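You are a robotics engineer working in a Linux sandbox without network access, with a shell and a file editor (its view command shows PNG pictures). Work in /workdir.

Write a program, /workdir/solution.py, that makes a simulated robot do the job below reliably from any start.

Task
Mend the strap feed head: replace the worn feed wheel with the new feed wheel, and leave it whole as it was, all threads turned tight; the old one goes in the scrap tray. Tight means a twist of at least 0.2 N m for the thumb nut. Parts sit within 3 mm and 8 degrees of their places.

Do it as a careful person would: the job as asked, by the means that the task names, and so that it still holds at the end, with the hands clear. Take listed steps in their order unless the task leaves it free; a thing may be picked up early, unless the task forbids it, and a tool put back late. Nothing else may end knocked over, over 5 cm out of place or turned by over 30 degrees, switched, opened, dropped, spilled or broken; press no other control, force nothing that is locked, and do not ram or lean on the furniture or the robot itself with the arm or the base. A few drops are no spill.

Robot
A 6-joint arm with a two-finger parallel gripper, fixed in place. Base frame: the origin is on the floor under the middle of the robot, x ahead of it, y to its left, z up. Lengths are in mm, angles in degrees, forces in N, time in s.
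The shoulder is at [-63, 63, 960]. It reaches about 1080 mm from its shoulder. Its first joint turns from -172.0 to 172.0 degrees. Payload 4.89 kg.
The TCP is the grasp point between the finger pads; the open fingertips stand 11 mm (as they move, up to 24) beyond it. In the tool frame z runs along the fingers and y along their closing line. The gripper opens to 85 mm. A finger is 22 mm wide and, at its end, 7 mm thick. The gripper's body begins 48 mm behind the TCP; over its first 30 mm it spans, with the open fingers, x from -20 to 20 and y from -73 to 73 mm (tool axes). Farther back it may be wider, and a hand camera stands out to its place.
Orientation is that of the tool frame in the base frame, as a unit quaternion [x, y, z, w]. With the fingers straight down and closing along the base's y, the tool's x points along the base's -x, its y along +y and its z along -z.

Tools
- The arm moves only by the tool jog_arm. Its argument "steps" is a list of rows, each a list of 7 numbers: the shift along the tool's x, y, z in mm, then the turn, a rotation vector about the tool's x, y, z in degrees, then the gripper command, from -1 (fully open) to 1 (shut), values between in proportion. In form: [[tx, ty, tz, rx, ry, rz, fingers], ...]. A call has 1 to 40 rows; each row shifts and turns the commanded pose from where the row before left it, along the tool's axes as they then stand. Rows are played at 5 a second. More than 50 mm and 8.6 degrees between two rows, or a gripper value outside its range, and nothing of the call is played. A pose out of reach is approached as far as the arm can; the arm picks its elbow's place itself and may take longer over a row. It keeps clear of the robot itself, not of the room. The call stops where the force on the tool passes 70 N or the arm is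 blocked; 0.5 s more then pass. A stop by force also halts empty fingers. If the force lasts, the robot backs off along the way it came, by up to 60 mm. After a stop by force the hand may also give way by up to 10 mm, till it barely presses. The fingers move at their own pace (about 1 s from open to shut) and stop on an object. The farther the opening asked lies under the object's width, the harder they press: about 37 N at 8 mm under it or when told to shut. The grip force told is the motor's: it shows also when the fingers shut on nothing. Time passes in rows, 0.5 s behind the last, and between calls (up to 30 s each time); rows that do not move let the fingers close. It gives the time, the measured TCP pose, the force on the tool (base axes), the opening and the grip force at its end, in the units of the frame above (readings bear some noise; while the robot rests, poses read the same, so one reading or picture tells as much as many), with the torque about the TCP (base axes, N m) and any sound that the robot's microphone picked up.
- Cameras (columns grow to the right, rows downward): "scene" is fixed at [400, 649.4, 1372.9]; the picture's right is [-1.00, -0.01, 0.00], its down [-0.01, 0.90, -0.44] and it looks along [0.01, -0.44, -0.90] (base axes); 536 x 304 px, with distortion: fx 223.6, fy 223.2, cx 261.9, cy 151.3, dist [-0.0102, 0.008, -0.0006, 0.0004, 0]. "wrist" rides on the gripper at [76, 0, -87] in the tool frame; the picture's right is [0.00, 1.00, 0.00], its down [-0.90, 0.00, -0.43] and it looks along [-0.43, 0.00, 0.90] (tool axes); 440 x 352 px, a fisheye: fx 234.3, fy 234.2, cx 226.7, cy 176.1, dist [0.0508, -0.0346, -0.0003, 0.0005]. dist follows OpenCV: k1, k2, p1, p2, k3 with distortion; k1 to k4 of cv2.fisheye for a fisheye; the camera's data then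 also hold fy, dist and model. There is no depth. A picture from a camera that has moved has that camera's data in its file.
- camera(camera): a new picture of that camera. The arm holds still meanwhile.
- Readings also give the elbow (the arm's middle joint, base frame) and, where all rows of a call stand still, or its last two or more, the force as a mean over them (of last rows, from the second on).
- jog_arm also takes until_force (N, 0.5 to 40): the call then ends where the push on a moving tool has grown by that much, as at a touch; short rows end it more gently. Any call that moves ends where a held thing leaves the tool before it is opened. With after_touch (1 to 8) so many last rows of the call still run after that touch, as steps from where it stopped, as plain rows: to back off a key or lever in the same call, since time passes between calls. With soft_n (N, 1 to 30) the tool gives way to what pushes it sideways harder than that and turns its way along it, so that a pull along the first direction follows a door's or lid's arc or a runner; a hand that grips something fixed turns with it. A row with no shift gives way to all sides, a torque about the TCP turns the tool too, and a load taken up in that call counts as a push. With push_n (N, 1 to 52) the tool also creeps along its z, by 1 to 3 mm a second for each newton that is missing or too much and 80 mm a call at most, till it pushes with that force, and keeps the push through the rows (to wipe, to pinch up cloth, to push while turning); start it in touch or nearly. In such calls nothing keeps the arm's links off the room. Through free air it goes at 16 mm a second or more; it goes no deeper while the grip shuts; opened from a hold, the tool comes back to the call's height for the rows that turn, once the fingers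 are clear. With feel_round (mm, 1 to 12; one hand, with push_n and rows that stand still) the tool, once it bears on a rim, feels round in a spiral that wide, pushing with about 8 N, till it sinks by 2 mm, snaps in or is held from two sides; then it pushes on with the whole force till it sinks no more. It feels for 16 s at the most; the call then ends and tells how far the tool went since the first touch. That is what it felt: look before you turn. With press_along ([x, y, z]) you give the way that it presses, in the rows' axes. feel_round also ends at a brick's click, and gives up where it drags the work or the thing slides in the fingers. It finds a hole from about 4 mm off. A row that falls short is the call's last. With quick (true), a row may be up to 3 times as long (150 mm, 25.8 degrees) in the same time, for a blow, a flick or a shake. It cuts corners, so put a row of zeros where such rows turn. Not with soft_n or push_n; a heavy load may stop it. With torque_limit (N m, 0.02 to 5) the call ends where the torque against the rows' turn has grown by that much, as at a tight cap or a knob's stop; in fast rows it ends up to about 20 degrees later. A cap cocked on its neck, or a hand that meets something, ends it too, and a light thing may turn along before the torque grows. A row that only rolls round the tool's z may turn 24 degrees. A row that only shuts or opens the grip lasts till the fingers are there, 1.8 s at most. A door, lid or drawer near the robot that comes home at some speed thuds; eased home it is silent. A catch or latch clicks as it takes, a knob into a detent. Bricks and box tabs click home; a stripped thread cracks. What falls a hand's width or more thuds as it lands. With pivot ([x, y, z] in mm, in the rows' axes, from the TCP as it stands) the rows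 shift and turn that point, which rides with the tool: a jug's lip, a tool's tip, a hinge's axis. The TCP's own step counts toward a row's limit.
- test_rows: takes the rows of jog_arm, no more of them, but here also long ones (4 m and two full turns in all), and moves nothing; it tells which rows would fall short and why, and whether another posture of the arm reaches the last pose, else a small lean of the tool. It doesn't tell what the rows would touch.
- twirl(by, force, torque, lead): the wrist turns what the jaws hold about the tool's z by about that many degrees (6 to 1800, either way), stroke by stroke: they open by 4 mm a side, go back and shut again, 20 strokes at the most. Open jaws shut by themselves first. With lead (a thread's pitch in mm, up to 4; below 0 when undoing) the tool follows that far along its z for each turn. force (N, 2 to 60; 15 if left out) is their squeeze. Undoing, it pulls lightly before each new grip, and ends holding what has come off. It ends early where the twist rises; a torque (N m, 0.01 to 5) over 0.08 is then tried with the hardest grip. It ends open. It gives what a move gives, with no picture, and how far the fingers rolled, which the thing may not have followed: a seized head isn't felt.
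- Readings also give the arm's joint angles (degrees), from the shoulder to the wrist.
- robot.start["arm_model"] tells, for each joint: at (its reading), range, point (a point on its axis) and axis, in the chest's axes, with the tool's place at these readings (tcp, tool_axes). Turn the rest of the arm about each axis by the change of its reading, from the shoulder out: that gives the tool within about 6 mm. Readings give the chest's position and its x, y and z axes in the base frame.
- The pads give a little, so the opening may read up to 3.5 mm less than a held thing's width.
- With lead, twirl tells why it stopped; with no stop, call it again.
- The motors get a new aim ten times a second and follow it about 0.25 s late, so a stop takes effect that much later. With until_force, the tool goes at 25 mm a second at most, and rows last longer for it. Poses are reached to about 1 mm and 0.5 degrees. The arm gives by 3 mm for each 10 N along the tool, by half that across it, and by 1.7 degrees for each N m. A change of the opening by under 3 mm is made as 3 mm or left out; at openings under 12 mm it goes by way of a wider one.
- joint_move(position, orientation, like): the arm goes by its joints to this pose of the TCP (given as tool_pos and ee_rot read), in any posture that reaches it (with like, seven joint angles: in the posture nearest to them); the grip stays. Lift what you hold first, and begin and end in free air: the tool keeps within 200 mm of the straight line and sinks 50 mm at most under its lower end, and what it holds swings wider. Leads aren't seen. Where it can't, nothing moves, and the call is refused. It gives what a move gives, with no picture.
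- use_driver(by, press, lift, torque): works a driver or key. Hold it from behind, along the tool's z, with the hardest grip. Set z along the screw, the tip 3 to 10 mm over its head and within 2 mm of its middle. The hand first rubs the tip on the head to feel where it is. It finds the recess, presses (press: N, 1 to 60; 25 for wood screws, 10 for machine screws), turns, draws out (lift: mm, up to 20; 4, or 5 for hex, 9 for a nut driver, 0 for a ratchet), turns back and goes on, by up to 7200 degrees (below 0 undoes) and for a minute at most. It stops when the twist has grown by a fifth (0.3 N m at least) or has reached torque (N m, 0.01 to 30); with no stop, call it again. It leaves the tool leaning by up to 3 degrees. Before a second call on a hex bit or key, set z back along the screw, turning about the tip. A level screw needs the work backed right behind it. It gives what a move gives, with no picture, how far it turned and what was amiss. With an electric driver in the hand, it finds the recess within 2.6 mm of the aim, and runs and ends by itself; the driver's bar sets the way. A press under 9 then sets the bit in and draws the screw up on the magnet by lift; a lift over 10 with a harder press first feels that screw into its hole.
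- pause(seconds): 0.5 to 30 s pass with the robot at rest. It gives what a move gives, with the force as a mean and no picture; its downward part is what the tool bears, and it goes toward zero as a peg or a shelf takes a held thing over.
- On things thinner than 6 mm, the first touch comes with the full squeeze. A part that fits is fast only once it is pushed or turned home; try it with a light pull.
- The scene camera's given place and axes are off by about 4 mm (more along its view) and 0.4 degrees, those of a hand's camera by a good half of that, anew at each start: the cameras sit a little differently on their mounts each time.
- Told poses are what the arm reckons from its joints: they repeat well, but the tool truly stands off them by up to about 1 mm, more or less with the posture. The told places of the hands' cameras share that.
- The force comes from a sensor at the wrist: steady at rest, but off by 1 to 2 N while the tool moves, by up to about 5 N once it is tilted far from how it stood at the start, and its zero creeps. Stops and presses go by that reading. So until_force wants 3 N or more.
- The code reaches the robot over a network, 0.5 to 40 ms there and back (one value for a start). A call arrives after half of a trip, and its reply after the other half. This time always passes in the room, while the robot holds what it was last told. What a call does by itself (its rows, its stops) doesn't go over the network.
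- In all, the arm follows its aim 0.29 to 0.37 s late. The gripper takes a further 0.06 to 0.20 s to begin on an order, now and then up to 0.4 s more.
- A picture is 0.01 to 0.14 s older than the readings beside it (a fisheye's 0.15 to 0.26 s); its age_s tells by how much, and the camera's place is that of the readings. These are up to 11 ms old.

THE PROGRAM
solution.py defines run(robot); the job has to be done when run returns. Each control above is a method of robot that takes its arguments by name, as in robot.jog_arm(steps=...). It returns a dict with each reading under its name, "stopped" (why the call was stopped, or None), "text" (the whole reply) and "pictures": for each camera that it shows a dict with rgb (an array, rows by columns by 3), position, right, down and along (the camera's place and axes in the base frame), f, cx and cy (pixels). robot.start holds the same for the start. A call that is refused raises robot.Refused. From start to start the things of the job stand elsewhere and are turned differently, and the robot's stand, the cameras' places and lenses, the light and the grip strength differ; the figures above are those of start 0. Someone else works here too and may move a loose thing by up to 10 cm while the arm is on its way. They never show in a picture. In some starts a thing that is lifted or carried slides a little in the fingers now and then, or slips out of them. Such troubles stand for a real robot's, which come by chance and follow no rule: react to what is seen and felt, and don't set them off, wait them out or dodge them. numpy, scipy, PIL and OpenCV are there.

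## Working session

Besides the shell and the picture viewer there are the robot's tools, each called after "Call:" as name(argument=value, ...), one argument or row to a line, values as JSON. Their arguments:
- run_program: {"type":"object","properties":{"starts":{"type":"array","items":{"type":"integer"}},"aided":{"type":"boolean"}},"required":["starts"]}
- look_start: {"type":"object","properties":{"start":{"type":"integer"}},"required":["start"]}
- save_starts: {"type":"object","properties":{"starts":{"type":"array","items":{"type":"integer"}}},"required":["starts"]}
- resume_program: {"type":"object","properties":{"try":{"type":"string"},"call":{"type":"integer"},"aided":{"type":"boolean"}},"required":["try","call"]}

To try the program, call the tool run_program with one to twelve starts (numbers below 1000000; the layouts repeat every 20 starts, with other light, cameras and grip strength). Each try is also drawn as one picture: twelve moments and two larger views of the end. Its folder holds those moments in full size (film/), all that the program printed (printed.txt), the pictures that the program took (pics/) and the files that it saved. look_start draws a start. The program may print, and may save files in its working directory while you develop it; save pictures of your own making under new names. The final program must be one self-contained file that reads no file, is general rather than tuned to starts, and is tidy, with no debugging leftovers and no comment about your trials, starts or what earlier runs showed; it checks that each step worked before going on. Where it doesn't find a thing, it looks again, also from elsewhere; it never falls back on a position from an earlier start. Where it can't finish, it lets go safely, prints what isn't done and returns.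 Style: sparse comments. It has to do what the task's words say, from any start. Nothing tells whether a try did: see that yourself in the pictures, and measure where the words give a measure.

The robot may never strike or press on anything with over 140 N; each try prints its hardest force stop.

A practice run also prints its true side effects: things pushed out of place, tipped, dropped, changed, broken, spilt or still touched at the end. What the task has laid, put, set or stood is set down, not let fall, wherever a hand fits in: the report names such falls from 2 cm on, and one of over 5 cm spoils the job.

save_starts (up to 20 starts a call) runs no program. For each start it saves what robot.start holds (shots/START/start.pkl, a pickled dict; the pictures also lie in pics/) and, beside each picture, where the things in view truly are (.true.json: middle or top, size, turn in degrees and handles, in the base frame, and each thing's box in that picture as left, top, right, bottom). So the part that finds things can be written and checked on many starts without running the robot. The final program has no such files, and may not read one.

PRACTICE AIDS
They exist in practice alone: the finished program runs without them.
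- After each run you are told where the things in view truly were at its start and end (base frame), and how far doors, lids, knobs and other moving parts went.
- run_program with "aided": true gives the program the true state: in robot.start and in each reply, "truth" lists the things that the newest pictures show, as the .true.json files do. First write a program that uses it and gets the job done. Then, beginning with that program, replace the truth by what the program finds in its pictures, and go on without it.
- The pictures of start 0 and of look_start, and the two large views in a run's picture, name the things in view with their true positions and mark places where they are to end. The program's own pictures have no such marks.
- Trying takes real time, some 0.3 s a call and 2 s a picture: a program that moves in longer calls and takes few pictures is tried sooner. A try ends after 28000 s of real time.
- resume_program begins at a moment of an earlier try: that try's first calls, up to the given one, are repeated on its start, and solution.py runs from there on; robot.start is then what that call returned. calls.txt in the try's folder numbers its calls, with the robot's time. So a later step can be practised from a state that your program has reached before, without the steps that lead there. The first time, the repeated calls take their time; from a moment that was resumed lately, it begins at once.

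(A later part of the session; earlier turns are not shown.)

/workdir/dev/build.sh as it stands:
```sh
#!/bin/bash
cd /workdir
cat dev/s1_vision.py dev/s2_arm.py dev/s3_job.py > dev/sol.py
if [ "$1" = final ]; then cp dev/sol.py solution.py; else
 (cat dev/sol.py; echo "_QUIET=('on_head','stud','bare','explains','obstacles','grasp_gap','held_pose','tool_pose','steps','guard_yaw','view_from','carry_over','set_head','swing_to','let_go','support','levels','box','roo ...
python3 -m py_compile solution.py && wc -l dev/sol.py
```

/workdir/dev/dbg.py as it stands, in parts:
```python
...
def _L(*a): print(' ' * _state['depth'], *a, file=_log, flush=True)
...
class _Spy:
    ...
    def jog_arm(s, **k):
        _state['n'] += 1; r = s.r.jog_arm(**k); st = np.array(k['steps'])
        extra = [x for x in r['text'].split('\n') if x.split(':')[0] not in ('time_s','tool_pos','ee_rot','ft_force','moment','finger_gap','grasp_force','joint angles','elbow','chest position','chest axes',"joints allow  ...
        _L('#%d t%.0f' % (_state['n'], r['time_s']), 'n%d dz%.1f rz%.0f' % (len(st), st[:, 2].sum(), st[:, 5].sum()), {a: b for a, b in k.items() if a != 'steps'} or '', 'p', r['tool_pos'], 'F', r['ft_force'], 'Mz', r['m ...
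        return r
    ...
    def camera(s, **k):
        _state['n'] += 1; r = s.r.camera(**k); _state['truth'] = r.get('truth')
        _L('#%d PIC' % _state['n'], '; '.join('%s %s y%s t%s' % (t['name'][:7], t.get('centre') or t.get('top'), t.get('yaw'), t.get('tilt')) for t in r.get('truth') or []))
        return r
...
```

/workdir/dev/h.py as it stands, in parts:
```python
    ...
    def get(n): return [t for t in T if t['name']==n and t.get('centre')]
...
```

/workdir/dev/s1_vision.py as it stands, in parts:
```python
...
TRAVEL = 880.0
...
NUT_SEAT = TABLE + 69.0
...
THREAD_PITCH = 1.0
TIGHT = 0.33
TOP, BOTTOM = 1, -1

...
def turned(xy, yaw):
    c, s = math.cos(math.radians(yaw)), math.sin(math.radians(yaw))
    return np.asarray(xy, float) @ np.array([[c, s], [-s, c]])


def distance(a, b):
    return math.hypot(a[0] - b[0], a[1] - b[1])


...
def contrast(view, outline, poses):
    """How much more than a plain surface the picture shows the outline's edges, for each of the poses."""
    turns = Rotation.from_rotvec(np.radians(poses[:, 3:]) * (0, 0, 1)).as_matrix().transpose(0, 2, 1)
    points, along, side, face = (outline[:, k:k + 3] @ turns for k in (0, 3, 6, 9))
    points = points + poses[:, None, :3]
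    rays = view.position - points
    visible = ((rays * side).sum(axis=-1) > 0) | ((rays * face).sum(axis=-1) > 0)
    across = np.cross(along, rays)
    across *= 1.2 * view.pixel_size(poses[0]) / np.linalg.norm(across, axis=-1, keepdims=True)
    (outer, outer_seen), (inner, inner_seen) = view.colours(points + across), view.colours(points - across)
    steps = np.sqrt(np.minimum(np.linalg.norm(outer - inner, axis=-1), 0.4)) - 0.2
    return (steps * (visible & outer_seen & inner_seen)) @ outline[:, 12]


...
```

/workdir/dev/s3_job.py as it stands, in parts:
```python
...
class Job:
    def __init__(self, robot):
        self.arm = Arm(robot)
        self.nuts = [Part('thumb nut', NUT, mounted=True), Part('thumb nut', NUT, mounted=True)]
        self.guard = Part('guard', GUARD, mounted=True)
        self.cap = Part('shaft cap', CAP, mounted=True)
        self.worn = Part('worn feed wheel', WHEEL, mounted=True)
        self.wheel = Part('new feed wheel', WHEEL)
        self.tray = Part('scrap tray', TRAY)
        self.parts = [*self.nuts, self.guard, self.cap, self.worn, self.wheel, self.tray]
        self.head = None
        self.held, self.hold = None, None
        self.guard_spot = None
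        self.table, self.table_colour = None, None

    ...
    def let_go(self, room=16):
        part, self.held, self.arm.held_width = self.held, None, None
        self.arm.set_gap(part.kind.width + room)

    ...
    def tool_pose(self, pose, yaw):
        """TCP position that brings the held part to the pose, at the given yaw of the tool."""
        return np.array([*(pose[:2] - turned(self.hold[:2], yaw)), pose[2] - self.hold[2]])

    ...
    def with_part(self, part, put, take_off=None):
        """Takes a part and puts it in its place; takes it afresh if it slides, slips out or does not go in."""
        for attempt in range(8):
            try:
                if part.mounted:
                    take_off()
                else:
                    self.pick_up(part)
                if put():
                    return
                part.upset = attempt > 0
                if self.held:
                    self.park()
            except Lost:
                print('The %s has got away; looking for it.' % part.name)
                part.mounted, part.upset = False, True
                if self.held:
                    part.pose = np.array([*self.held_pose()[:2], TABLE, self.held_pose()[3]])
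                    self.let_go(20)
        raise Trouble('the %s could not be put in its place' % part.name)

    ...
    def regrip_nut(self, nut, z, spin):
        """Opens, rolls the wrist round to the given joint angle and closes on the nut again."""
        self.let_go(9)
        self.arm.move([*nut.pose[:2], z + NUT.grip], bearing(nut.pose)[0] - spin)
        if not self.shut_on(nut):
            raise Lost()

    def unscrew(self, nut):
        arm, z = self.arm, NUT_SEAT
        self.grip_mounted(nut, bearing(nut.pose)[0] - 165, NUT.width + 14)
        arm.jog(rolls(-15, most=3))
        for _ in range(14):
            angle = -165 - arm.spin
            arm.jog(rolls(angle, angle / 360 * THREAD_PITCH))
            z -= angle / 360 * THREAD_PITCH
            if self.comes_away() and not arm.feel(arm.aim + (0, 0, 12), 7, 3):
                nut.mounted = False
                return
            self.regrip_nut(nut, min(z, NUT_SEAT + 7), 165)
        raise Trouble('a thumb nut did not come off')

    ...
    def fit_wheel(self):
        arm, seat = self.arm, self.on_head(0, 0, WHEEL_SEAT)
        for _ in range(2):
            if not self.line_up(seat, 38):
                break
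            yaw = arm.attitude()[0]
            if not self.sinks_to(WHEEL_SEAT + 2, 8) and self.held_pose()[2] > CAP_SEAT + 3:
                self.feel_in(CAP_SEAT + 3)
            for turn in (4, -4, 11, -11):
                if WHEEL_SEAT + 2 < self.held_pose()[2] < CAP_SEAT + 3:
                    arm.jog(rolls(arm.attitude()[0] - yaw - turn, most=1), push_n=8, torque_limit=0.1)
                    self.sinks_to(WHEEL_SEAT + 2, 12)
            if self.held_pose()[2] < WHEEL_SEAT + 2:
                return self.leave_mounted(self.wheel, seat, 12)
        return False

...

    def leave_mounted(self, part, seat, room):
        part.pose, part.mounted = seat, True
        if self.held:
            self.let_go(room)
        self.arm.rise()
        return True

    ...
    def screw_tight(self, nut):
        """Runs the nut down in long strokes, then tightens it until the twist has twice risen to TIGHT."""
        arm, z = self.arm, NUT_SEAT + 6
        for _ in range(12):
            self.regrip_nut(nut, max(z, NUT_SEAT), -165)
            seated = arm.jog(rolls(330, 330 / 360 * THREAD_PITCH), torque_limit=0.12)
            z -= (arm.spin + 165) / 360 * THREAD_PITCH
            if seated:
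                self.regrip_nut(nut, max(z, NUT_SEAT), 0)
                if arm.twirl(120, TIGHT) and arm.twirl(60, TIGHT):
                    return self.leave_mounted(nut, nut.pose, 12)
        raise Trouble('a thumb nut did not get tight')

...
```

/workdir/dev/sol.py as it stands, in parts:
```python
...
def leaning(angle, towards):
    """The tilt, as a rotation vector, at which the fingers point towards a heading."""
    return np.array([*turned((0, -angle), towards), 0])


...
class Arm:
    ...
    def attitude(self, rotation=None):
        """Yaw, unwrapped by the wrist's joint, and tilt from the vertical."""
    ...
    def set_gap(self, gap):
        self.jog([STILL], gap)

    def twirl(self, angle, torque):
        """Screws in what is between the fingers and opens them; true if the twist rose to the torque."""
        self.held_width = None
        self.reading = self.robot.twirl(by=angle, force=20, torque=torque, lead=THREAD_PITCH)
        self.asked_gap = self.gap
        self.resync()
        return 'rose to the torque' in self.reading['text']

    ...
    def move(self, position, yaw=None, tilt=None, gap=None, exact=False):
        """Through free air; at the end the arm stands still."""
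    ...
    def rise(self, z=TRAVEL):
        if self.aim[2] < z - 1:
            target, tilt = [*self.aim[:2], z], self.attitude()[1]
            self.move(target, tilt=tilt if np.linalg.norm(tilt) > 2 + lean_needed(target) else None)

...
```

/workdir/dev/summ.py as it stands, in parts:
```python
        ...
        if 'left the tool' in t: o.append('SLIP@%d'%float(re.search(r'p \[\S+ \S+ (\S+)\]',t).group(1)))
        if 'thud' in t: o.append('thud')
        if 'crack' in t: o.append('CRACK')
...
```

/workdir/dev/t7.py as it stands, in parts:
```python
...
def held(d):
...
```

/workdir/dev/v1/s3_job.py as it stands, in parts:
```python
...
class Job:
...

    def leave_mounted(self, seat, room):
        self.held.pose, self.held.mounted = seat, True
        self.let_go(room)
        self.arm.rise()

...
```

Call:
run_program(
  starts=[27,29,33,28,37,41,45,49],
  aided=true,
)

```text
start 27: the program ran to its end; ended at 670 s after 324 calls; force stops 0; side effects: none; picture: runs/019_start27/film.png
truly, at the start (base frame, mm): feed wheel middle [669.0, -47.0, 750.0], turned -47.0 degrees; guard middle [647.0, -364.0, 816.0], turned -135.0 degrees; shaft cap middle [657.0, -374.0, 791.0], turned -135.0 degrees; thumb nut middle [715.0, -316.0, 817.0], turned -135.0 degrees; thumb nut middle [599.0, -432.0, 817.0], turned -135.0 degrees; worn feed wheel middle [657.0, -374.0, 773.0], turned -135.0 degrees; scrap tray top [379.0, -474.0, 744.0], turned -126.0 degrees
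truly, at the end (base frame, mm): feed wheel middle [657.0, -374.0, 773.0], turned -78.0 degrees; guard middle [647.0, -365.0, 816.0], turned -135.0 degrees; shaft cap middle [657.0, -374.0, 791.0], turned -134.0 degrees; thumb nut middle [715.0, -316.0, 817.0], turned -15.0 degrees; thumb nut middle [599.0, -432.0, 817.0], turned 10.0 degrees; worn feed wheel middle [379.0, -476.0, 754.0], turned -125.0 degrees; scrap tray top [379.0, -474.0, 744.0], turned -126.0 degrees; scrap tray middle [379.0, -474.0, 757.0], turned -126.0 degrees; leaflet middle [774.0, -596.0, 873.0], turned -145.0 degrees
The feed wheel is replaced and the head is closed.
t 669.9 calls 324

start 29: the program ran to its end; ended at 816 s after 432 calls; force stops 0; side effects: none; picture: runs/019_start29/film.png
truly, at the start (base frame, mm): feed wheel middle [653.0, -472.0, 750.0], turned 149.0 degrees; guard middle [300.0, -615.0, 816.0], turned 180.0 degrees; shaft cap middle [300.0, -629.0, 791.0], turned 180.0 degrees; thumb nut middle [382.0, -629.0, 817.0], turned -180.0 degrees; thumb nut middle [218.0, -629.0, 817.0], turned -180.0 degrees; worn feed wheel middle [300.0, -629.0, 773.0], turned -180.0 degrees; scrap tray top [16.0, -575.0, 744.0], turned -155.0 degrees; scrap tray middle [16.0, -575.0, 757.0], turned -155.0 degrees; leaflet middle [184.0, -879.0, 873.0], turned 165.0 degrees
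truly, at the end (base frame, mm): feed wheel middle [300.0, -629.0, 773.0], turned 125.0 degrees; guard middle [300.0, -616.0, 816.0], turned -180.0 degrees; thumb nut middle [382.0, -629.0, 817.0], turned -77.0 degrees; thumb nut middle [218.0, -629.0, 817.0], turned 121.0 degrees; worn feed wheel middle [15.0, -576.0, 754.0], turned -155.0 degrees; scrap tray top [16.0, -575.0, 744.0], turned -155.0 degrees; scrap tray middle [16.0, -575.0, 757.0], turned -155.0 degrees; leaflet middle [184.0, -879.0, 873.0], turned 165.0 degrees
The shaft cap has got away; looking for it.
The thumb nut has got away; looking for it.
The feed wheel is replaced and the head is closed.
t 815.9 calls 432

start 33: the program ran to its end; ended at 717 s after 362 calls; force stops 0; side effects: none; picture: runs/019_start33/film.png
truly, at the start (base frame, mm): feed wheel middle [791.0, -295.0, 750.0], turned -14.0 degrees; guard middle [612.0, -400.0, 816.0], turned -135.0 degrees; shaft cap middle [622.0, -409.0, 791.0], turned -135.0 degrees; thumb nut middle [680.0, -351.0, 817.0], turned -135.0 degrees; thumb nut middle [564.0, -467.0, 817.0], turned -135.0 degrees; worn feed wheel middle [622.0, -409.0, 773.0], turned -135.0 degrees; scrap tray top [434.0, -615.0, 744.0], turned -160.0 degrees
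truly, at the end (base frame, mm): feed wheel middle [622.0, -409.0, 773.0], turned 101.0 degrees; guard middle [611.0, -400.0, 816.0], turned -135.0 degrees; thumb nut middle [680.0, -351.0, 817.0], turned 0.0 degrees; thumb nut middle [564.0, -467.0, 817.0], turned -18.0 degrees; worn feed wheel middle [435.0, -614.0, 754.0], turned -160.0 degrees; scrap tray top [434.0, -615.0, 744.0], turned -160.0 degrees; scrap tray middle [434.0, -615.0, 757.0], turned -160.0 degrees; leaflet middle [733.0, -670.0, 873.0], turned -139.0 degrees
The feed wheel is replaced and the head is closed.
t 717.3 calls 362

start 28: the program ran to its end; ended at 672 s after 356 calls; force stops 0; side effects: none; picture: runs/019_start28/film.png
truly, at the start (base frame, mm): feed wheel middle [424.0, 365.0, 750.0], turned -36.0 degrees; guard middle [615.0, 300.0, 816.0], turned -90.0 degrees; thumb nut middle [629.0, 382.0, 817.0], turned -90.0 degrees; thumb nut middle [629.0, 218.0, 817.0], turned -90.0 degrees; worn feed wheel middle [629.0, 300.0, 773.0], turned -90.0 degrees; scrap tray top [588.0, -10.0, 744.0], turned -120.0 degrees
truly, at the end (base frame, mm): feed wheel middle [629.0, 300.0, 773.0], turned -86.0 degrees; guard middle [616.0, 300.0, 816.0], turned -90.0 degrees; thumb nut middle [629.0, 382.0, 817.0], turned 25.0 degrees; thumb nut middle [629.0, 218.0, 817.0], turned -27.0 degrees; worn feed wheel middle [588.0, -10.0, 754.0], turned -120.0 degrees; scrap tray top [588.0, -10.0, 744.0], turned -120.0 degrees; scrap tray middle [588.0, -10.0, 757.0], turned -120.0 degrees; leaflet middle [893.0, 403.0, 873.0], turned -87.0 degrees
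The thumb nut has got away; looking for it.
The feed wheel is replaced and the head is closed.
t 672.1 calls 356

start 37: the program ran to its end; ended at 683 s after 356 calls; force stops 0; side effects: none; picture: runs/019_start37/film.png
truly, at the start (base frame, mm): feed wheel middle [420.0, 242.0, 750.0], turned 51.0 degrees; guard middle [615.0, 200.0, 816.0], turned -90.0 degrees; thumb nut middle [629.0, 282.0, 817.0], turned -90.0 degrees; thumb nut middle [629.0, 118.0, 817.0], turned -90.0 degrees; worn feed wheel middle [629.0, 200.0, 773.0], turned -90.0 degrees; scrap tray top [514.0, -34.0, 744.0], turned -115.0 degrees
truly, at the end (base frame, mm): feed wheel middle [629.0, 200.0, 773.0], turned 32.0 degrees; guard middle [616.0, 200.0, 816.0], turned -90.0 degrees; thumb nut middle [629.0, 282.0, 817.0], turned 32.0 degrees; thumb nut middle [629.0, 118.0, 817.0], turned 28.0 degrees; worn feed wheel middle [514.0, -34.0, 754.0], turned -115.0 degrees; scrap tray top [514.0, -34.0, 744.0], turned -115.0 degrees; scrap tray middle [514.0, -34.0, 757.0], turned -115.0 degrees; leaflet middle [881.0, 239.0, 873.0], turned -94.0 degrees
The feed wheel is replaced and the head is closed.
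t 683.3 calls 356

start 41: the program ran to its end; ended at 769 s after 391 calls; force stops 0; side effects: none; picture: runs/019_start41/film.png
truly, at the start (base frame, mm): feed wheel middle [618.0, 654.0, 750.0], turned -19.0 degrees; guard middle [615.0, 350.0, 816.0], turned -90.0 degrees; shaft cap middle [629.0, 350.0, 791.0], turned -90.0 degrees; thumb nut middle [629.0, 432.0, 817.0], turned -90.0 degrees; thumb nut middle [629.0, 268.0, 817.0], turned -90.0 degrees; worn feed wheel middle [629.0, 350.0, 773.0], turned -90.0 degrees; scrap tray top [570.0, 81.0, 744.0], turned -85.0 degrees; scrap tray middle [570.0, 81.0, 757.0], turned -85.0 degrees
truly, at the end (base frame, mm): feed wheel middle [629.0, 350.0, 773.0], turned -32.0 degrees; guard middle [615.0, 349.0, 816.0], turned -90.0 degrees; thumb nut middle [629.0, 432.0, 817.0], turned 27.0 degrees; thumb nut middle [629.0, 268.0, 817.0], turned 30.0 degrees; worn feed wheel middle [570.0, 82.0, 754.0], turned -85.0 degrees; scrap tray top [570.0, 81.0, 744.0], turned -85.0 degrees; scrap tray middle [570.0, 81.0, 757.0], turned -85.0 degrees
The thumb nut has got away; looking for it.
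The feed wheel is replaced and the head is closed.
t 769.1 calls 391

start 45: the program ran to its end; ended at 735 s after 348 calls; force stops 0; side effects: none; picture: runs/019_start45/film.png
truly, at the start (base frame, mm): feed wheel middle [813.0, -244.0, 750.0], turned 87.0 degrees; guard middle [612.0, -329.0, 816.0], turned -135.0 degrees; shaft cap middle [622.0, -339.0, 791.0], turned -135.0 degrees; thumb nut middle [680.0, -281.0, 817.0], turned -135.0 degrees; thumb nut middle [564.0, -397.0, 817.0], turned -135.0 degrees; worn feed wheel middle [622.0, -339.0, 773.0], turned -135.0 degrees; scrap tray top [387.0, -531.0, 744.0], turned -151.0 degrees
truly, at the end (base frame, mm): feed wheel middle [622.0, -339.0, 773.0], turned -13.0 degrees; guard middle [611.0, -330.0, 816.0], turned -135.0 degrees; thumb nut middle [680.0, -281.0, 817.0], turned -21.0 degrees; thumb nut middle [564.0, -397.0, 817.0], turned -20.0 degrees; worn feed wheel middle [388.0, -531.0, 754.0], turned -146.0 degrees; scrap tray top [387.0, -531.0, 744.0], turned -151.0 degrees; leaflet middle [715.0, -580.0, 873.0], turned -152.0 degrees; scrap tray middle [387.0, -531.0, 757.0], turned -151.0 degrees
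The feed wheel is replaced and the head is closed.
t 734.9 calls 348

start 49: the program ran to its end; ended at 678 s after 348 calls; force stops 0; side effects: none; picture: runs/019_start49/film.png
truly, at the start (base frame, mm): feed wheel middle [653.0, -472.0, 750.0], turned 149.0 degrees; guard middle [300.0, -615.0, 816.0], turned 180.0 degrees; shaft cap middle [300.0, -629.0, 791.0], turned 180.0 degrees; thumb nut middle [382.0, -629.0, 817.0], turned 180.0 degrees; thumb nut middle [218.0, -629.0, 817.0], turned 180.0 degrees; worn feed wheel middle [300.0, -629.0, 773.0], turned 180.0 degrees; scrap tray top [16.0, -575.0, 744.0], turned -155.0 degrees
truly, at the end (base frame, mm): feed wheel middle [300.0, -629.0, 773.0], turned 118.0 degrees; guard middle [299.0, -616.0, 816.0], turned 180.0 degrees; shaft cap middle [300.0, -629.0, 791.0], turned -180.0 degrees; thumb nut middle [382.0, -629.0, 817.0], turned -74.0 degrees; thumb nut middle [218.0, -629.0, 817.0], turned -59.0 degrees; worn feed wheel middle [17.0, -575.0, 754.0], turned -155.0 degrees; scrap tray top [16.0, -575.0, 744.0], turned -155.0 degrees; scrap tray middle [16.0, -575.0, 757.0], turned -155.0 degrees; leaflet middle [184.0, -879.0, 873.0], turned 165.0 degrees
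The feed wheel is replaced and the head is closed.
t 677.6 calls 348
```

```bash
cd /workdir; python3 dev/summ.py 'runs/019*'
```

```text
27 g40 |th u7 |th u7 |gu |sh |wo |ne |sh feel |gu |th 7s T7 T0 |th feel 7s T33 T26
28 g37 |th u7 |th u7 |gu |sh |wo |ne nogrip |sh feel |gu exT0:0.34 |th SLIP@870 exT0:0.50 8s T26 T0 |th 7s T9 T0
29 g52 |th u7 |th u7 |gu |sh |wo |ne tw tw |sh SLIP@880 thud exT90:0.55 relay exT0:0.50 feel |gu |th 7s T35 T0 |th SLIP@877 exT180:0.54 relay exT44:0.43 relay exT0:0.46 7s T29 T0
33 g49 |th u7 |th u7 |gu |sh |wo |ne nogrip nogrip exT0:0.40 tw tw tw tw |sh feel |gu feel |th 7s T34 T0 |th 7s T0 T0
37 g40 |th u7 |th u7 |gu |sh |wo |ne nogrip nogrip exT0:0.40 nogrip exT0:0.40 |sh feel |gu |th 7s T20 T0 |th 7s T28 T0
41 g47 |th u7 SLIP@881 thud exT0:0.50 |th u7 |gu |sh |wo |ne h(-8.0,0.0) SLID exT0:0.40 tw tw tw tw |sh |gu h(2.2,-1.4) h(1.9,-1.2) |th 7s T8 T0 |th 7s T0 T0
45 g38 |th u7 |th u7 |gu |sh |wo |ne nogrip tw tw tw tw |sh feel |gu h(2.2,-1.4) h(2.2,-1.2) |th 7s T0 T0 |th 7s T8 T60! 1s T0 T0
49 g40 |th u7 |th u7 |gu |sh |wo |ne nogrip nogrip exT0:0.39 tw |sh feel |gu |th 7s T8 T0 |th 7s T35 T0
```

```bash
cd /workdir; tail -2 runs/019_start27/calls.txt; grep -n 'TWIRL' runs/019_start27/log.txt runs/019_start45/log.txt | sed 's/  */ /g' | cut -c1-250;  awk '/> with_part <new/,/< with_part/' runs/019_start49/log.txt | grep -E 'PIC|fit_kind|< look|push_n|< sinks' | sed 's/  */ /g; s/; guard.*//' | cut -c1-170; cat > solution.py <<'E'
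import numpy as np
from scipy.spatial.transform import Rotation
def nut(robot,p):
    r=robot.camera(camera='wrist')
    return [t['yaw'] for t in r['truth'] if t['name']=='thumb nut' and np.hypot(t['centre'][0]-p[0],t['centre'][1]-p[1])<20]
def run(robot):
    p=robot.start['tool_pos']; m0=robot.start['moment'][2]
    r=robot.jog_arm(steps=[[0,0,0,0,0,0,1]]); o=[]
    for i in range(8):
        r=robot.jog_arm(steps=[[0,0,0,0,0,1.5,1]]+[[0,0,0,0,0,0,1]]*2); o.append('%.2f@%s'%(r['moment'][2]-m0,nut(robot,p)[0]))
    print(' '.join(o))
E
```

```text
323 669.9 s jog_arm
324 669.9 s camera
runs/019_start27/log.txt:632: #263 t514 TWIRL {'by': 120, 'force': 20, 'torque': 0.33, 'lead': 1.0} ['tool_pos: [715.3, -315.1, 838.2]', 'fingers rolled: 7.0', 'strokes: 2', 'stopped: the twist at the wrist rose to the torque asked for']
runs/019_start27/log.txt:633: #264 t526 TWIRL {'by': 60, 'force': 20, 'torque': 0.33, 'lead': 1.0} ['tool_pos: [715.3, -315.1, 838.2]', 'fingers rolled: 0.0', 'strokes: 2', 'stopped: the twist at the wrist rose to the torque asked for']
runs/019_start27/log.txt:764: #319 t651 TWIRL {'by': 120, 'force': 20, 'torque': 0.33, 'lead': 1.0} ['tool_pos: [599.4, -431.3, 837.8]', 'fingers rolled: 33.0', 'strokes: 2', 'stopped: the twist at the wrist rose to the torque asked for']
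runs/019_start27/log.txt:765: #320 t665 TWIRL {'by': 60, 'force': 20, 'torque': 0.33, 'lead': 1.0} ['tool_pos: [599.8, -431.1, 837.7]', 'fingers rolled: 26.0', 'strokes: 2', 'stopped: the twist at the wrist rose to the torque asked for']
runs/019_start45/log.txt:671: #279 t542 TWIRL {'by': 120, 'force': 20, 'torque': 0.33, 'lead': 1.0} ['tool_pos: [679.8, -281.2, 838.4]', 'fingers rolled: 0.0', 'strokes: 2', 'stopped: the twist at the wrist rose to the torque asked for']
runs/019_start45/log.txt:672: #280 t555 TWIRL {'by': 60, 'force': 20, 'torque': 0.33, 'lead': 1.0} ['tool_pos: [679.9, -281.2, 838.3]', 'fingers rolled: 0.0', 'strokes: 2', 'stopped: the twist at the wrist rose to the torque asked for']
runs/019_start45/log.txt:800: #334 t674 TWIRL {'by': 120, 'force': 20, 'torque': 0.33, 'lead': 1.0} ['tool_pos: [563.5, -397.6, 838.7]', 'fingers rolled: 8.0', 'strokes: 2', 'stopped: the twist at the wrist rose to the torque asked for']
runs/019_start45/log.txt:801: #335 t692 TWIRL {'by': 60, 'force': 20, 'torque': 0.33, 'lead': 1.0} ['tool_pos: [563.6, -397.3, 838.7]', 'fingers rolled: 60.0', 'strokes: 3']
runs/019_start45/log.txt:817: #343 t718 TWIRL {'by': 120, 'force': 20, 'torque': 0.33, 'lead': 1.0} ['tool_pos: [563.8, -397.9, 838.6]', 'fingers rolled: 0.0', 'strokes: 2', 'stopped: the twist at the wrist rose to the torque asked for']
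runs/019_start45/log.txt:818: #344 t731 TWIRL {'by': 60, 'force': 20, 'torque': 0.33, 'lead': 1.0} ['tool_pos: [563.9, -397.9, 838.6]', 'fingers rolled: 0.0', 'strokes: 2', 'stopped: the twist at the wrist rose to the torque asked for']
 #161 PIC feed wh [653.0, -472.0, 750.0] y149.0 t0
 fit_kind 1 ([ 653.34 -471.27 740. -20. ] 0 0.42)
 #164 PIC feed wh [653.0, -472.0, 750.0] y149.0 t0
 fit_kind 1 ([ 652.56 -471.03 740. -5.25] 0 0.41)
 #167 PIC feed wh [653.0, -472.0, 750.0] y149.0 t0
 fit_kind 1 ([ 652.83 -470.77 740. -40. ] 0 0.41)
 #170 PIC feed wh [653.0, -472.0, 750.0] y149.0 t0
 fit_kind 1 ([ 653.07 -470.92 740. -21. ] 0 0.41)
 #173 PIC feed wh [653.0, -472.0, 750.0] y149.0 t0
 #176 PIC feed wh [653.0, -472.0, 750.0] y149.0 t0
 #178 PIC feed wh [653.0, -472.0, 750.0] y149.0 t0
 #180 PIC feed wh [653.0, -472.0, 750.0] y149.0 t0
 fit_kind 3 ([ 653.08 -471.15 740. -2.25] 0 0.39)
 #183 PIC feed wh [653.0, -472.0, 750.0] y149.0 t0
 fit_kind 1 ([ 652.68 -470.52 740. 6.75] 0 0.41)
 #187 PIC feed wh [653.0, -472.0, 750.0] y148.0 t0
 < look_at_held 0.25 hold [ -0.25 -0.21 -24. 50.02] at [ 652.78 -470.32 740.1 -3.31]
 #192 PIC feed wh [300.0, -630.0, 825.0] y122.0 t0
 < look_at_held 0.00 hold [ -0.25 -0.21 -24. 57.52] at [ 300.35 -628.59 815. -22.25]
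 < sinks_to False hold [ -0.25 -0.21 -24. 57.52] at [ 300.48 -627.76 771. -29.56]
 #195 t362 n4 dz0.0 rz-4 {'push_n': 8, 'torque_limit': 0.1} p [300.7, -628.0, 787.2] F [-1.4, 4.1, -0.2] Mz 0.01 gap 55.1 41 j 3 
 < sinks_to True hold [ -0.25 -0.21 -24. 57.52] at [ 300.57 -627.67 763.1 -26.16]
```

Call:
resume_program(
  try="019_start27",
  call=320,
  aided=true,
)

```text
start 27: the program ran to its end; ended at 677 s after 17 calls; force stops 0; side effects: feed nut1 is still touched; picture: runs/020_start27/film.png
truly, at the start (base frame, mm): feed wheel middle [669.0, -47.0, 750.0], turned -47.0 degrees; guard middle [647.0, -364.0, 816.0], turned -135.0 degrees; shaft cap middle [657.0, -374.0, 791.0], turned -135.0 degrees; thumb nut middle [715.0, -316.0, 817.0], turned -135.0 degrees; thumb nut middle [599.0, -432.0, 817.0], turned -135.0 degrees; worn feed wheel middle [657.0, -374.0, 773.0], turned -135.0 degrees; scrap tray top [379.0, -474.0, 744.0], turned -126.0 degrees
truly, at the end (base frame, mm): feed wheel middle [657.0, -374.0, 773.0], turned -78.0 degrees; guard middle [647.0, -365.0, 816.0], turned -135.0 degrees; shaft cap middle [657.0, -374.0, 791.0], turned -134.0 degrees; thumb nut middle [715.0, -316.0, 817.0], turned -15.0 degrees; thumb nut middle [599.0, -432.0, 817.0], turned 8.0 degrees; worn feed wheel middle [379.0, -476.0, 754.0], turned -125.0 degrees; scrap tray top [379.0, -474.0, 744.0], turned -126.0 degrees; leaflet middle [774.0, -596.0, 873.0], turned -145.0 degrees; scrap tray middle [379.0, -474.0, 757.0], turned -126.0 degrees
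0.38@10.0 0.42@9.0 0.32@9.0 0.30@9.0 0.31@8.0 0.24@8.0 0.30@8.0 0.31@8.0
```

```bash
cd /workdir; grep -n 'TWIRL' runs/019_start33/log.txt | sed 's/  */ /g' | cut -c1-50; sed -i 's/np.sqrt(np.minimum(np.linalg.norm(outer - inner, axis=-1), 0.4)) - 0.2/np.sqrt(np.linalg.norm(outer - inner, axis=-1)) - 0.2/' dev/s1_vision.py; cat dev/s1_vision.py dev/s2_arm.py dev/s3_job.py > dev/sol.py; python3 dev/t8.py runs/018_start20 runs/019_start29 runs/017_start20 | cut -d' ' -f2,3,7-
```

```text
716: #300 t567 TWIRL {'by': 120, 'force': 20, 'tor
717: #301 t580 TWIRL {'by': 60, 'force': 20, 'torq
847: #357 t701 TWIRL {'by': 120, 'force': 20, 'tor
848: #358 t713 TWIRL {'by': 60, 'force': 20, 'torq
thumb nut t 90 | [504.69 594.22 740.   125.62] 90 [0.17 0.2  0.25 0.17] [0.71 0.72 0.85 0.61] 
thumb nut t 180 | [507.32 597.34 740.     0.  ] 180 [0.33 0.27 0.29 0.48] [0.77 0.64 0.61 0.85] 
thumb nut t 90 | [502.82 595.97 740.   -52.5 ] 90 [0.15 0.19 0.29 0.16] [0.71 0.72 0.85 0.59] 
thumb nut t 0 | [499.56 599.21 740.     0.  ] 0 [0.42 0.26 0.23 0.26] [0.86 0.71 0.74 0.71] 
shaft cap t 87 | [418.17 504.37 740.   125.62] 90 [0.16 0.38 0.17] [0.75 0.9  0.74] 
shaft cap t 180 | [415.17 507.37 740.     0.  ] 180 [0.33 0.22 0.53] [0.94 0.65 0.94] 
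shaft cap t 90 | [416.29 509.12 740.   -52.5 ] 90 [0.16 0.37 0.19] [0.73 0.91 0.74] 
shaft cap t 0 | [416.66 510.12 740.     0.  ] 0 [0.33 0.25 0.29] [0.91 0.68 0.91] 
thumb nut t 44 | [631.54  85.89 740.    60.  ] 44 [0.22 0.34 0.31 0.22] [0.7  0.84 0.74 0.71] 
thumb nut t 0 | [621.4   85.85 740.     0.  ] 0 [0.43 0.29 0.24 0.29] [0.84 0.7  0.75 0.76] 
shaft cap t 90 | [ 417.18 -519.49  740.      0.  ] 90 [0.16 0.35 0.18] [0.79 0.96 0.8 ] 
shaft cap t 0 | [ 462.86 -491.44  740.      0.  ] 0 [0.3  0.18 0.27] [0.95 0.66 0.95] 
thumb nut t 180 | [ 199.5  -494.23  740.      0.  ] 180 [0.4  0.32 0.38 0.54] [0.81 0.67 0.59 0.89] 
thumb nut t 44 | [ 171.9  -505.9   740.    -43.12] 44 [0.23 0.35 0.32 0.26] [0.71 0.87 0.76 0.79] 
thumb nut t 0 | [ 140.73 -494.19  740.      0.  ] 0 [0.43 0.31 0.24 0.31] [0.87 0.73 0.73 0.79] 
thumb nut t 50 | [503.57 595.59 740.   127.5 ] 44 [0.22 0.3  0.31 0.19] [0.64 0.84 0.74 0.71] 
thumb nut t 45 | [500.94 593.59 740.    80.62] 44 [0.16 0.26 0.27 0.15] [0.68 0.83 0.72 0.62] 
thumb nut t 45 | [497.57 595.46 740.   138.75] 44 [0.22 0.34 0.27 0.19] [0.7  0.87 0.74 0.64] 
thumb nut t 0 | [495.82 594.58 740.     0.  ] 0 [0.42 0.27 0.22 0.27] [0.85 0.72 0.73 0.72] 
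shaft cap t 0 | [493.4  505.71 740.   120.  ] 90 [0.16 0.11 0.22 0.08] [0. 0. 0. 0.] WRONG
thumb nut t 90 | [497.14 596.62 740.   125.62] 90 [0.17 0.19 0.24 0.18] [0.7  0.72 0.84 0.61] 
thumb nut t 0 | [494.56 599.96 740.     0.  ] 0 [0.43 0.27 0.24 0.28] [0.85 0.7  0.73 0.72] 
shaft cap t 90 | [423.5  533.88 740.   127.5 ] 90 [0.14 0.38 0.15] [0.75 0.9  0.75] 
```

Call:
resume_program(
  try="019_start33",
  call=301,
  aided=true,
)

```text
start 33: the program ran to its end; ended at 591 s after 17 calls; force stops 0; side effects: feed nut0 is still touched; picture: runs/021_start33/film.png
truly, at the start (base frame, mm): feed wheel middle [791.0, -295.0, 750.0], turned -14.0 degrees; guard middle [612.0, -400.0, 816.0], turned -135.0 degrees; shaft cap middle [622.0, -409.0, 791.0], turned -135.0 degrees; thumb nut middle [680.0, -351.0, 817.0], turned -135.0 degrees; thumb nut middle [564.0, -467.0, 817.0], turned -135.0 degrees; worn feed wheel middle [622.0, -409.0, 773.0], turned -135.0 degrees; scrap tray top [434.0, -615.0, 744.0], turned -160.0 degrees
truly, at the end (base frame, mm): feed wheel middle [622.0, -409.0, 773.0], turned 101.0 degrees; guard middle [611.0, -400.0, 816.0], turned -135.0 degrees; shaft cap middle [622.0, -409.0, 791.0], turned -134.0 degrees; thumb nut middle [680.0, -351.0, 817.0], turned -2.0 degrees; thumb nut middle [422.0, -486.0, 748.0], turned -164.0 degrees; worn feed wheel middle [435.0, -614.0, 754.0], turned -160.0 degrees; scrap tray top [434.0, -615.0, 744.0], turned -160.0 degrees; leaflet middle [733.0, -670.0, 873.0], turned -139.0 degrees; scrap tray middle [434.0, -615.0, 757.0], turned -160.0 degrees
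0.37@0.0 0.34@-1.0 0.30@-1.0 0.31@-2.0 0.36@-2.0 0.35@-2.0 0.31@-2.0 0.25@-2.0
```

```bash
cd /workdir; grep -B12 -A4 'left the tool' runs/019_start41/log.txt | grep '#' | sed 's/  */ /g' | cut -c1-150;  grep -A22 'left the tool' runs/019_start41/log.txt | grep -m1 PIC | sed 's/  */ /g' | cut -c1-330; echo; awk '/> with_part <new/,/< with_part/' runs/019_start41/log.txt | grep -E 'PIC|< look|push_n|< sinks|stopped' | sed 's/  */ /g; s/; guard.*//' | cut -c1-150 | head -12; echo; awk '/> with_part <guard.*740/,/> with_part <thumb/' runs/019_start28/log.txt | grep -E 'PIC|fit_kind|cand' | sed 's/  */ /g; s/PIC.*guard/guard/; s/; shaft.*//' | cut -c1-150 | head -8
```

```text
 #58 t113 n14 dz-0.9 rz-330 p [628.9, 432.0, 845.9] F [1.0, -0.5, -0.6] Mz 0.0 gap 25.1 47 j -165 
 #59 t114 n3 dz-3.5 rz0 p [628.8, 432.0, 849.4] F [0.8, 0.0, -1.2] Mz 0.01 gap 25.1 47 j -165 
 #60 t116 n4 dz-12.0 rz0 {'until_force': 7} p [628.8, 431.8, 861.4] F [0.1, 0.5, -0.7] Mz 0.0 gap 25.1 47 j -165 
 #61 t117 n2 dz-20.3 rz0 p [628.4, 431.9, 881.7] F [0.7, 0.3, -0.9] Mz -0.02 gap 25.1 46 j -165 
 #62 t120 n12 dz0.5 rz155 p [559.9, 542.8, 881.1] F [0.9, -0.2, 0.1] Mz -0.01 gap 0.0 21 j 0 stopped in row 12: the held thing left the tool; the comm
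 #63 t122 n1 dz0.0 rz0 p [560.0, 542.8, 881.2] F [0.7, -0.4, 0.1] Mz 0.0 gap 46.4 0 j 0 
 #64 t123 n2 dz-38.9 rz-0 p [560.0, 542.9, 920.1] F [1.3, -0.3, -0.8] Mz -0.01 gap 85.1 0 j 0 
 #65 PIC feed wh [618.0, 654.0, 750.0] y-19.0 t0; guard [615.0, 350.0, 816.0] y-90.0 t0; shaft c [629.0, 350.0, 791.0] y-90.0 t0; thumb n [565.0, 533.0, 748.0] y-94.0 t0; thumb n [629.0, 268.0, 817.0] y-90.0 t0; worn fe [629.0, 350.0, 773.0] y-90.0 t0; scrap t [570.0, 81.0, 744.0] y-85.0 tNone

 #179 PIC feed wh [618.0, 654.0, 750.0] y-19.0 t0
 #182 PIC feed wh [618.0, 654.0, 750.0] y-19.0 t0
 #188 PIC feed wh [618.0, 654.0, 750.0] y-19.0 t0
 < look_at_held 0.12 hold [ -0.12 -0.1 -24. 3.79] at [617. 653.98 740.2 14.12]
 #193 PIC feed wh [629.0, 350.0, 813.0] y-33.0 t0
 < look_at_held 7.88 hold [ -8. 0. -24. 1.92] at [620.62 350.34 814.1 -1.98]
 #197 t372 n11 dz43.9 rz0 {'until_force': 6} p [505.0, 619.2, 774.9] F [0.5, 0.5, 0.5] Mz 0.01 gap 55.9 46 j 0 stopped in row 11: the force on the too
 #198 t373 n16 dz18.8 rz-0 {'until_force': 4} p [505.0, 619.2, 774.9] F [0.4, 0.1, 0.7] Mz 0.02 gap 55.9 47 j 0 stopped in row 4: the force on the too
 #202 PIC feed wh [505.0, 619.0, 750.0] y15.0 t0
 #205 PIC feed wh [505.0, 619.0, 750.0] y15.0 t0
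 #207 PIC feed wh [505.0, 619.0, 750.0] y15.0 t0
 #209 PIC feed wh [505.0, 619.0, 750.0] y15.0 t0

 #200 guard [463.0, 198.0, 752.0] y-90.0 t0
 > candidates <view> <guard [462.9 198.7 740. 0.26] t0 upset> 520 740.00 0.25
 < candidates ([460.9 196.7 740. 0. ] 1.00) ([460.9 212.7 740. 0. ] 0.72) ([608.9 220.7 740. 0. ] 0.64) ([460.9 180.7 740. 0. ] 0.63) hold None at Non
 #203 guard [463.0, 198.0, 752.0] y-90.0 t0
 #205 guard [463.0, 198.0, 752.0] y-90.0 t0; thumb n [603.0, 495.0, 748.0] y-102.0 t0; thumb n [627.0, 116.0, 748.0] y-112.0 t0; worn fe [588.0, -10.0
 #207 guard [463.0, 198.0, 752.0] y-90.0 t0
 fit_kind 3 ([463.27 198.57 740. 0.42] 0 0.34)
 #210 guard [463.0, 198.0, 752.0] y-90.0 t0
```

```bash
cd /workdir; python3 - <<'E'
s=open('dev/s3_job.py').read()
s=s.replace('''        """Runs the nut down in long strokes, then tightens it until the twist has twice risen to TIGHT."""
        arm, z = self.arm, NUT_SEAT + 6
''','''        """Runs the nut down in long strokes and tightens it until the twist has twice risen to the torque."""
        arm, z, torque = self.arm, NUT_SEAT + 6, TIGHTENING
''')
s=s.replace('''                if arm.twirl(120, TIGHT) and arm.twirl(60, TIGHT):
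                    return self.leave_mounted(nut, nut.pose, 12)
''','''                if arm.twirl(120, torque) and arm.twirl(60, torque):
                    return self.leave_mounted(nut, nut.pose, 12)
                torque = max(torque - 0.035, LEAST_TIGHTENING)
''').replace("        for _ in range(12):\n            self.regrip_nut(nut, max","        for _ in range(14):\n            self.regrip_nut(nut, max")
s=s.replace('''        self.let_go(9)
        self.arm.move([*nut.pose''','''        if self.held:
            self.let_go(9)
        self.arm.move([*nut.pose''').replace('''        if self.held:
            self.let_go(9)
''','''        self.let_go(9)
''')
s=s.replace('''        if self.held:
            self.let_go(room)
        self.arm.rise()
        return True''','''        self.let_go(room)
        self.arm.rise()
        return True''').replace("def leave_mounted(self, part, seat, room):\n        part.pose, part.mounted = seat, True","def leave_mounted(self, seat, room):\n        self.held.pose, self.held.mounted = seat, True")
for p in ('self.wheel, ','self.cap, ','self.guard, ','nut, '): s=s.replace('self.leave_mounted('+p,'self.leave_mounted(')
open('dev/s3_job.py','w').write(s)
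v=open('dev/s1_vision.py').read()
v=v.replace("TIGHT = 0.33\n","TIGHTENING, LEAST_TIGHTENING = 0.33, 0.26  # N m; a weak grip slips before the first\n")
open('dev/s1_vision.py','w').write(v)
E
cat > dev/inj.py <<'E'

_carry=Job.carry_over
def _carry2(self,pose,yaw):
    st=_state
    if 'rng' not in st: st['rng']=np.random.default_rng(int(self.arm.robot.start['pictures']['wrist']['rgb'].sum())+_SEED); st['done']=set()
    key=(id(self.held),self.wheel.mounted)
    if key not in st['done']:
        st['done'].add(key)
        if st['rng'].random()<_P.get(self.held.name[:4],0):
            arm=self.arm; arm.rise(); f=st['rng'].uniform(*_F)
            a,b=arm.aim[:2].copy(),self.tool_pose(pose,yaw)[:2]
            if distance(a,self.head)>distance(b,self.head): a,b=b,a
            xy=a+f*(b-a); arm.move([*xy,TRAVEL],None,leaning(st['rng'].uniform(-12,12),arm.attitude()[0]))
            _L('INJECT',self.held.name,'%.2f'%f,turned(xy-self.head[:2],-self.head[3]))
            w=arm.held_width; arm.held_width=None; arm.set_gap(w+6); arm.held_width=w; arm.set_gap(0)
    _carry(self,pose,yaw)
Job.carry_over=_carry2
E
(echo "_SEED=0; _P={'thum':0.2,'shaf':0.3,'guar':0.4,'worn':0.7,'new ':0.7}; _F=(0.7,1.0)"; cat dev/inj.py) > dev/h.py; dev/build.sh dev/h.py
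sed -i "s/        if 'thud' in t/        if t.startswith('INJECT'): o.append('DROP'+re.sub(r'\\\\.\\\\d*| (?= )','',t[t.index('['):]))\n        if 'thud' in t/" dev/summ.py
```

```text
1192 dev/sol.py
```

Call:
run_program(
  starts=[42,43,44,46,50],
  aided=true,
)

```text
start 42: the program ran to its end; ended at 762 s after 402 calls; force stops 0; side effects: none; picture: runs/022_start42/film.png
truly, at the start (base frame, mm): feed wheel middle [748.0, -160.0, 750.0], turned -82.0 degrees; guard middle [647.0, -364.0, 816.0], turned -135.0 degrees; shaft cap middle [657.0, -374.0, 791.0], turned -135.0 degrees; thumb nut middle [715.0, -316.0, 817.0], turned -135.0 degrees; thumb nut middle [599.0, -432.0, 817.0], turned -135.0 degrees; worn feed wheel middle [657.0, -374.0, 773.0], turned -135.0 degrees; scrap tray top [416.0, -425.0, 744.0], turned -100.0 degrees
truly, at the end (base frame, mm): feed wheel middle [657.0, -374.0, 773.0], turned -135.0 degrees; guard middle [648.0, -364.0, 816.0], turned -135.0 degrees; shaft cap middle [657.0, -374.0, 791.0], turned 161.0 degrees; thumb nut middle [715.0, -316.0, 817.0], turned 59.0 degrees; thumb nut middle [599.0, -432.0, 817.0], turned -79.0 degrees; worn feed wheel middle [416.0, -426.0, 754.0], turned -99.0 degrees; scrap tray top [416.0, -425.0, 744.0], turned -100.0 degrees; scrap tray middle [416.0, -425.0, 757.0], turned -100.0 degrees; leaflet middle [818.0, -606.0, 873.0], turned -116.0 degrees
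The guard has got away; looking for it.
The shaft cap has got away; looking for it.
The new feed wheel has got away; looking for it.
The feed wheel is replaced and the head is closed.
t 761.7 calls 402

start 43: the program ran to its end; ended at 229 s after 112 calls; force stops 0; side effects: none; picture: runs/022_start43/film.png
truly, at the start (base frame, mm): feed wheel middle [458.0, 351.0, 750.0], turned 122.0 degrees; guard middle [615.0, 150.0, 816.0], turned -90.0 degrees; thumb nut middle [629.0, 232.0, 817.0], turned -90.0 degrees; thumb nut middle [629.0, 68.0, 817.0], turned -90.0 degrees; worn feed wheel middle [629.0, 150.0, 773.0], turned -90.0 degrees; scrap tray top [636.0, -105.0, 744.0], turned -81.0 degrees; scrap tray middle [636.0, -105.0, 757.0], turned -81.0 degrees
truly, at the end (base frame, mm): feed wheel middle [458.0, 351.0, 750.0], turned 122.0 degrees; guard middle [613.0, 150.0, 815.0], turned -90.0 degrees; shaft cap middle [629.0, 150.0, 791.0], turned -90.0 degrees; thumb nut middle [605.0, 343.0, 748.0], turned -96.0 degrees; thumb nut middle [506.0, -25.0, 748.0], turned -122.0 degrees; worn feed wheel middle [629.0, 150.0, 773.0], turned -90.0 degrees; scrap tray top [636.0, -105.0, 744.0], turned -81.0 degrees; scrap tray middle [636.0, -105.0, 757.0], turned -81.0 degrees
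Stopped: the arm was stopped on its way: out of reach. Not done: undo the second thumb nut; take the guard off; pull the shaft cap off; put the worn wheel in the tray; fit the new wheel; press the shaft cap on; put the guard on; screw the first thumb nut tight; screw the second thumb nut tight; check the closed head.
t 229.4 calls 112

start 44: the program ran to its end; ended at 229 s after 111 calls; force stops 0; side effects: none; picture: runs/022_start44/film.png
truly, at the start (base frame, mm): feed wheel middle [718.0, 459.0, 750.0], turned -155.0 degrees; guard middle [615.0, 150.0, 816.0], turned -90.0 degrees; shaft cap middle [629.0, 150.0, 791.0], turned -90.0 degrees; thumb nut middle [629.0, 232.0, 817.0], turned -90.0 degrees; thumb nut middle [629.0, 68.0, 817.0], turned -90.0 degrees; worn feed wheel middle [629.0, 150.0, 773.0], turned -90.0 degrees; scrap tray top [539.0, -91.0, 744.0], turned -124.0 degrees; scrap tray middle [539.0, -91.0, 757.0], turned -124.0 degrees
truly, at the end (base frame, mm): feed wheel middle [718.0, 459.0, 750.0], turned -155.0 degrees; guard middle [613.0, 150.0, 815.0], turned -90.0 degrees; shaft cap middle [629.0, 150.0, 791.0], turned -90.0 degrees; thumb nut middle [610.0, 346.0, 748.0], turned -93.0 degrees; thumb nut middle [444.0, -12.0, 748.0], turned -126.0 degrees; worn feed wheel middle [629.0, 150.0, 773.0], turned -90.0 degrees; scrap tray top [539.0, -91.0, 744.0], turned -124.0 degrees; scrap tray middle [539.0, -91.0, 757.0], turned -124.0 degrees
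Stopped: the arm was stopped on its way: out of reach. Not done: undo the second thumb nut; take the guard off; pull the shaft cap off; put the worn wheel in the tray; fit the new wheel; press the shaft cap on; put the guard on; screw the first thumb nut tight; screw the second thumb nut tight; check the closed head.
t 229.4 calls 111

start 46: the program ran to its end; ended at 338 s after 174 calls; force stops 0; side effects: none; picture: runs/022_start46/film.png
truly, at the start (base frame, mm): feed wheel middle [867.0, -150.0, 750.0], turned -155.0 degrees; guard middle [682.0, -400.0, 816.0], turned -135.0 degrees; shaft cap middle [692.0, -409.0, 791.0], turned -135.0 degrees; thumb nut middle [750.0, -351.0, 817.0], turned -135.0 degrees; thumb nut middle [634.0, -467.0, 817.0], turned -135.0 degrees; worn feed wheel middle [692.0, -409.0, 773.0], turned -135.0 degrees; scrap tray top [446.0, -518.0, 744.0], turned -115.0 degrees; scrap tray middle [446.0, -518.0, 757.0], turned -115.0 degrees
truly, at the end (base frame, mm): feed wheel middle [867.0, -150.0, 750.0], turned -155.0 degrees; guard middle [681.0, -398.0, 815.0], turned -135.0 degrees; shaft cap middle [692.0, -409.0, 791.0], turned -135.0 degrees; thumb nut middle [754.0, -203.0, 748.0], turned -140.0 degrees; thumb nut middle [423.0, -370.0, 748.0], turned -78.0 degrees; worn feed wheel middle [692.0, -409.0, 773.0], turned -135.0 degrees; scrap tray top [427.0, -514.0, 744.0], turned -105.0 degrees; scrap tray middle [427.0, -514.0, 757.0], turned -105.0 degrees
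The thumb nut has got away; looking for it.
Stopped: row 3 steps farther than a row can; nothing moved. Not done: undo the second thumb nut; take the guard off; pull the shaft cap off; put the worn wheel in the tray; fit the new wheel; press the shaft cap on; put the guard on; screw the first thumb nut tight; screw the second thumb nut tight; check the closed head.
t 338.0 calls 174

start 50: the program ran to its end; ended at 738 s after 384 calls; force stops 0; side effects: none; picture: runs/022_start50/film.png
truly, at the start (base frame, mm): feed wheel middle [647.0, 515.0, 750.0], turned 153.0 degrees; guard middle [615.0, 250.0, 816.0], turned -90.0 degrees; thumb nut middle [629.0, 332.0, 817.0], turned -90.0 degrees; thumb nut middle [629.0, 168.0, 817.0], turned -90.0 degrees; worn feed wheel middle [629.0, 250.0, 773.0], turned -90.0 degrees; scrap tray top [709.0, -34.0, 744.0], turned -83.0 degrees; scrap tray middle [709.0, -34.0, 757.0], turned -83.0 degrees
truly, at the end (base frame, mm): feed wheel middle [629.0, 250.0, 773.0], turned 147.0 degrees; guard middle [616.0, 250.0, 816.0], turned -90.0 degrees; thumb nut middle [629.0, 332.0, 817.0], turned 61.0 degrees; thumb nut middle [629.0, 168.0, 817.0], turned 59.0 degrees; worn feed wheel middle [711.0, -33.0, 754.0], turned -83.0 degrees; scrap tray top [709.0, -34.0, 744.0], turned -83.0 degrees; scrap tray middle [709.0, -34.0, 757.0], turned -83.0 degrees
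The guard has got away; looking for it.
The new feed wheel has got away; looking for it.
The feed wheel is replaced and the head is closed.
t 737.5 calls 384
```

```bash
cd /workdir; python3 dev/summ.py 'runs/022*'
```

```text
42 g47 |th u7 |th u7 |gu DROP[-150 18] exT0:0.34 |sh DROP[-163 163] thud exT0:0.45 |wo |ne DROP[-87 215] thud exT0:0.34 |sh feel |gu h(0.5,-2.1) feel feel |th 7s T0 T0 |th 7s T0 T1
43 g44 |th u7 |th u7
44 g37 |th u7 |th u7
46 g40 |th u7 |th u7 DROP[ -4 -152] thud exT180:0.52 relay exT44:0.21 relay exT90:0.35 relay
50 g52 |th u7 |th u7 |gu DROP[-140 -1] thud exT0:0.32 |sh |wo |ne DROP[ 11 191] thud exT0:0.39 |sh feel |gu h(1.9,-1.4) h(1.8,-1.4) |th nogrip exT0:0.37 7s T0 T0 |th 7s T18 T0
```

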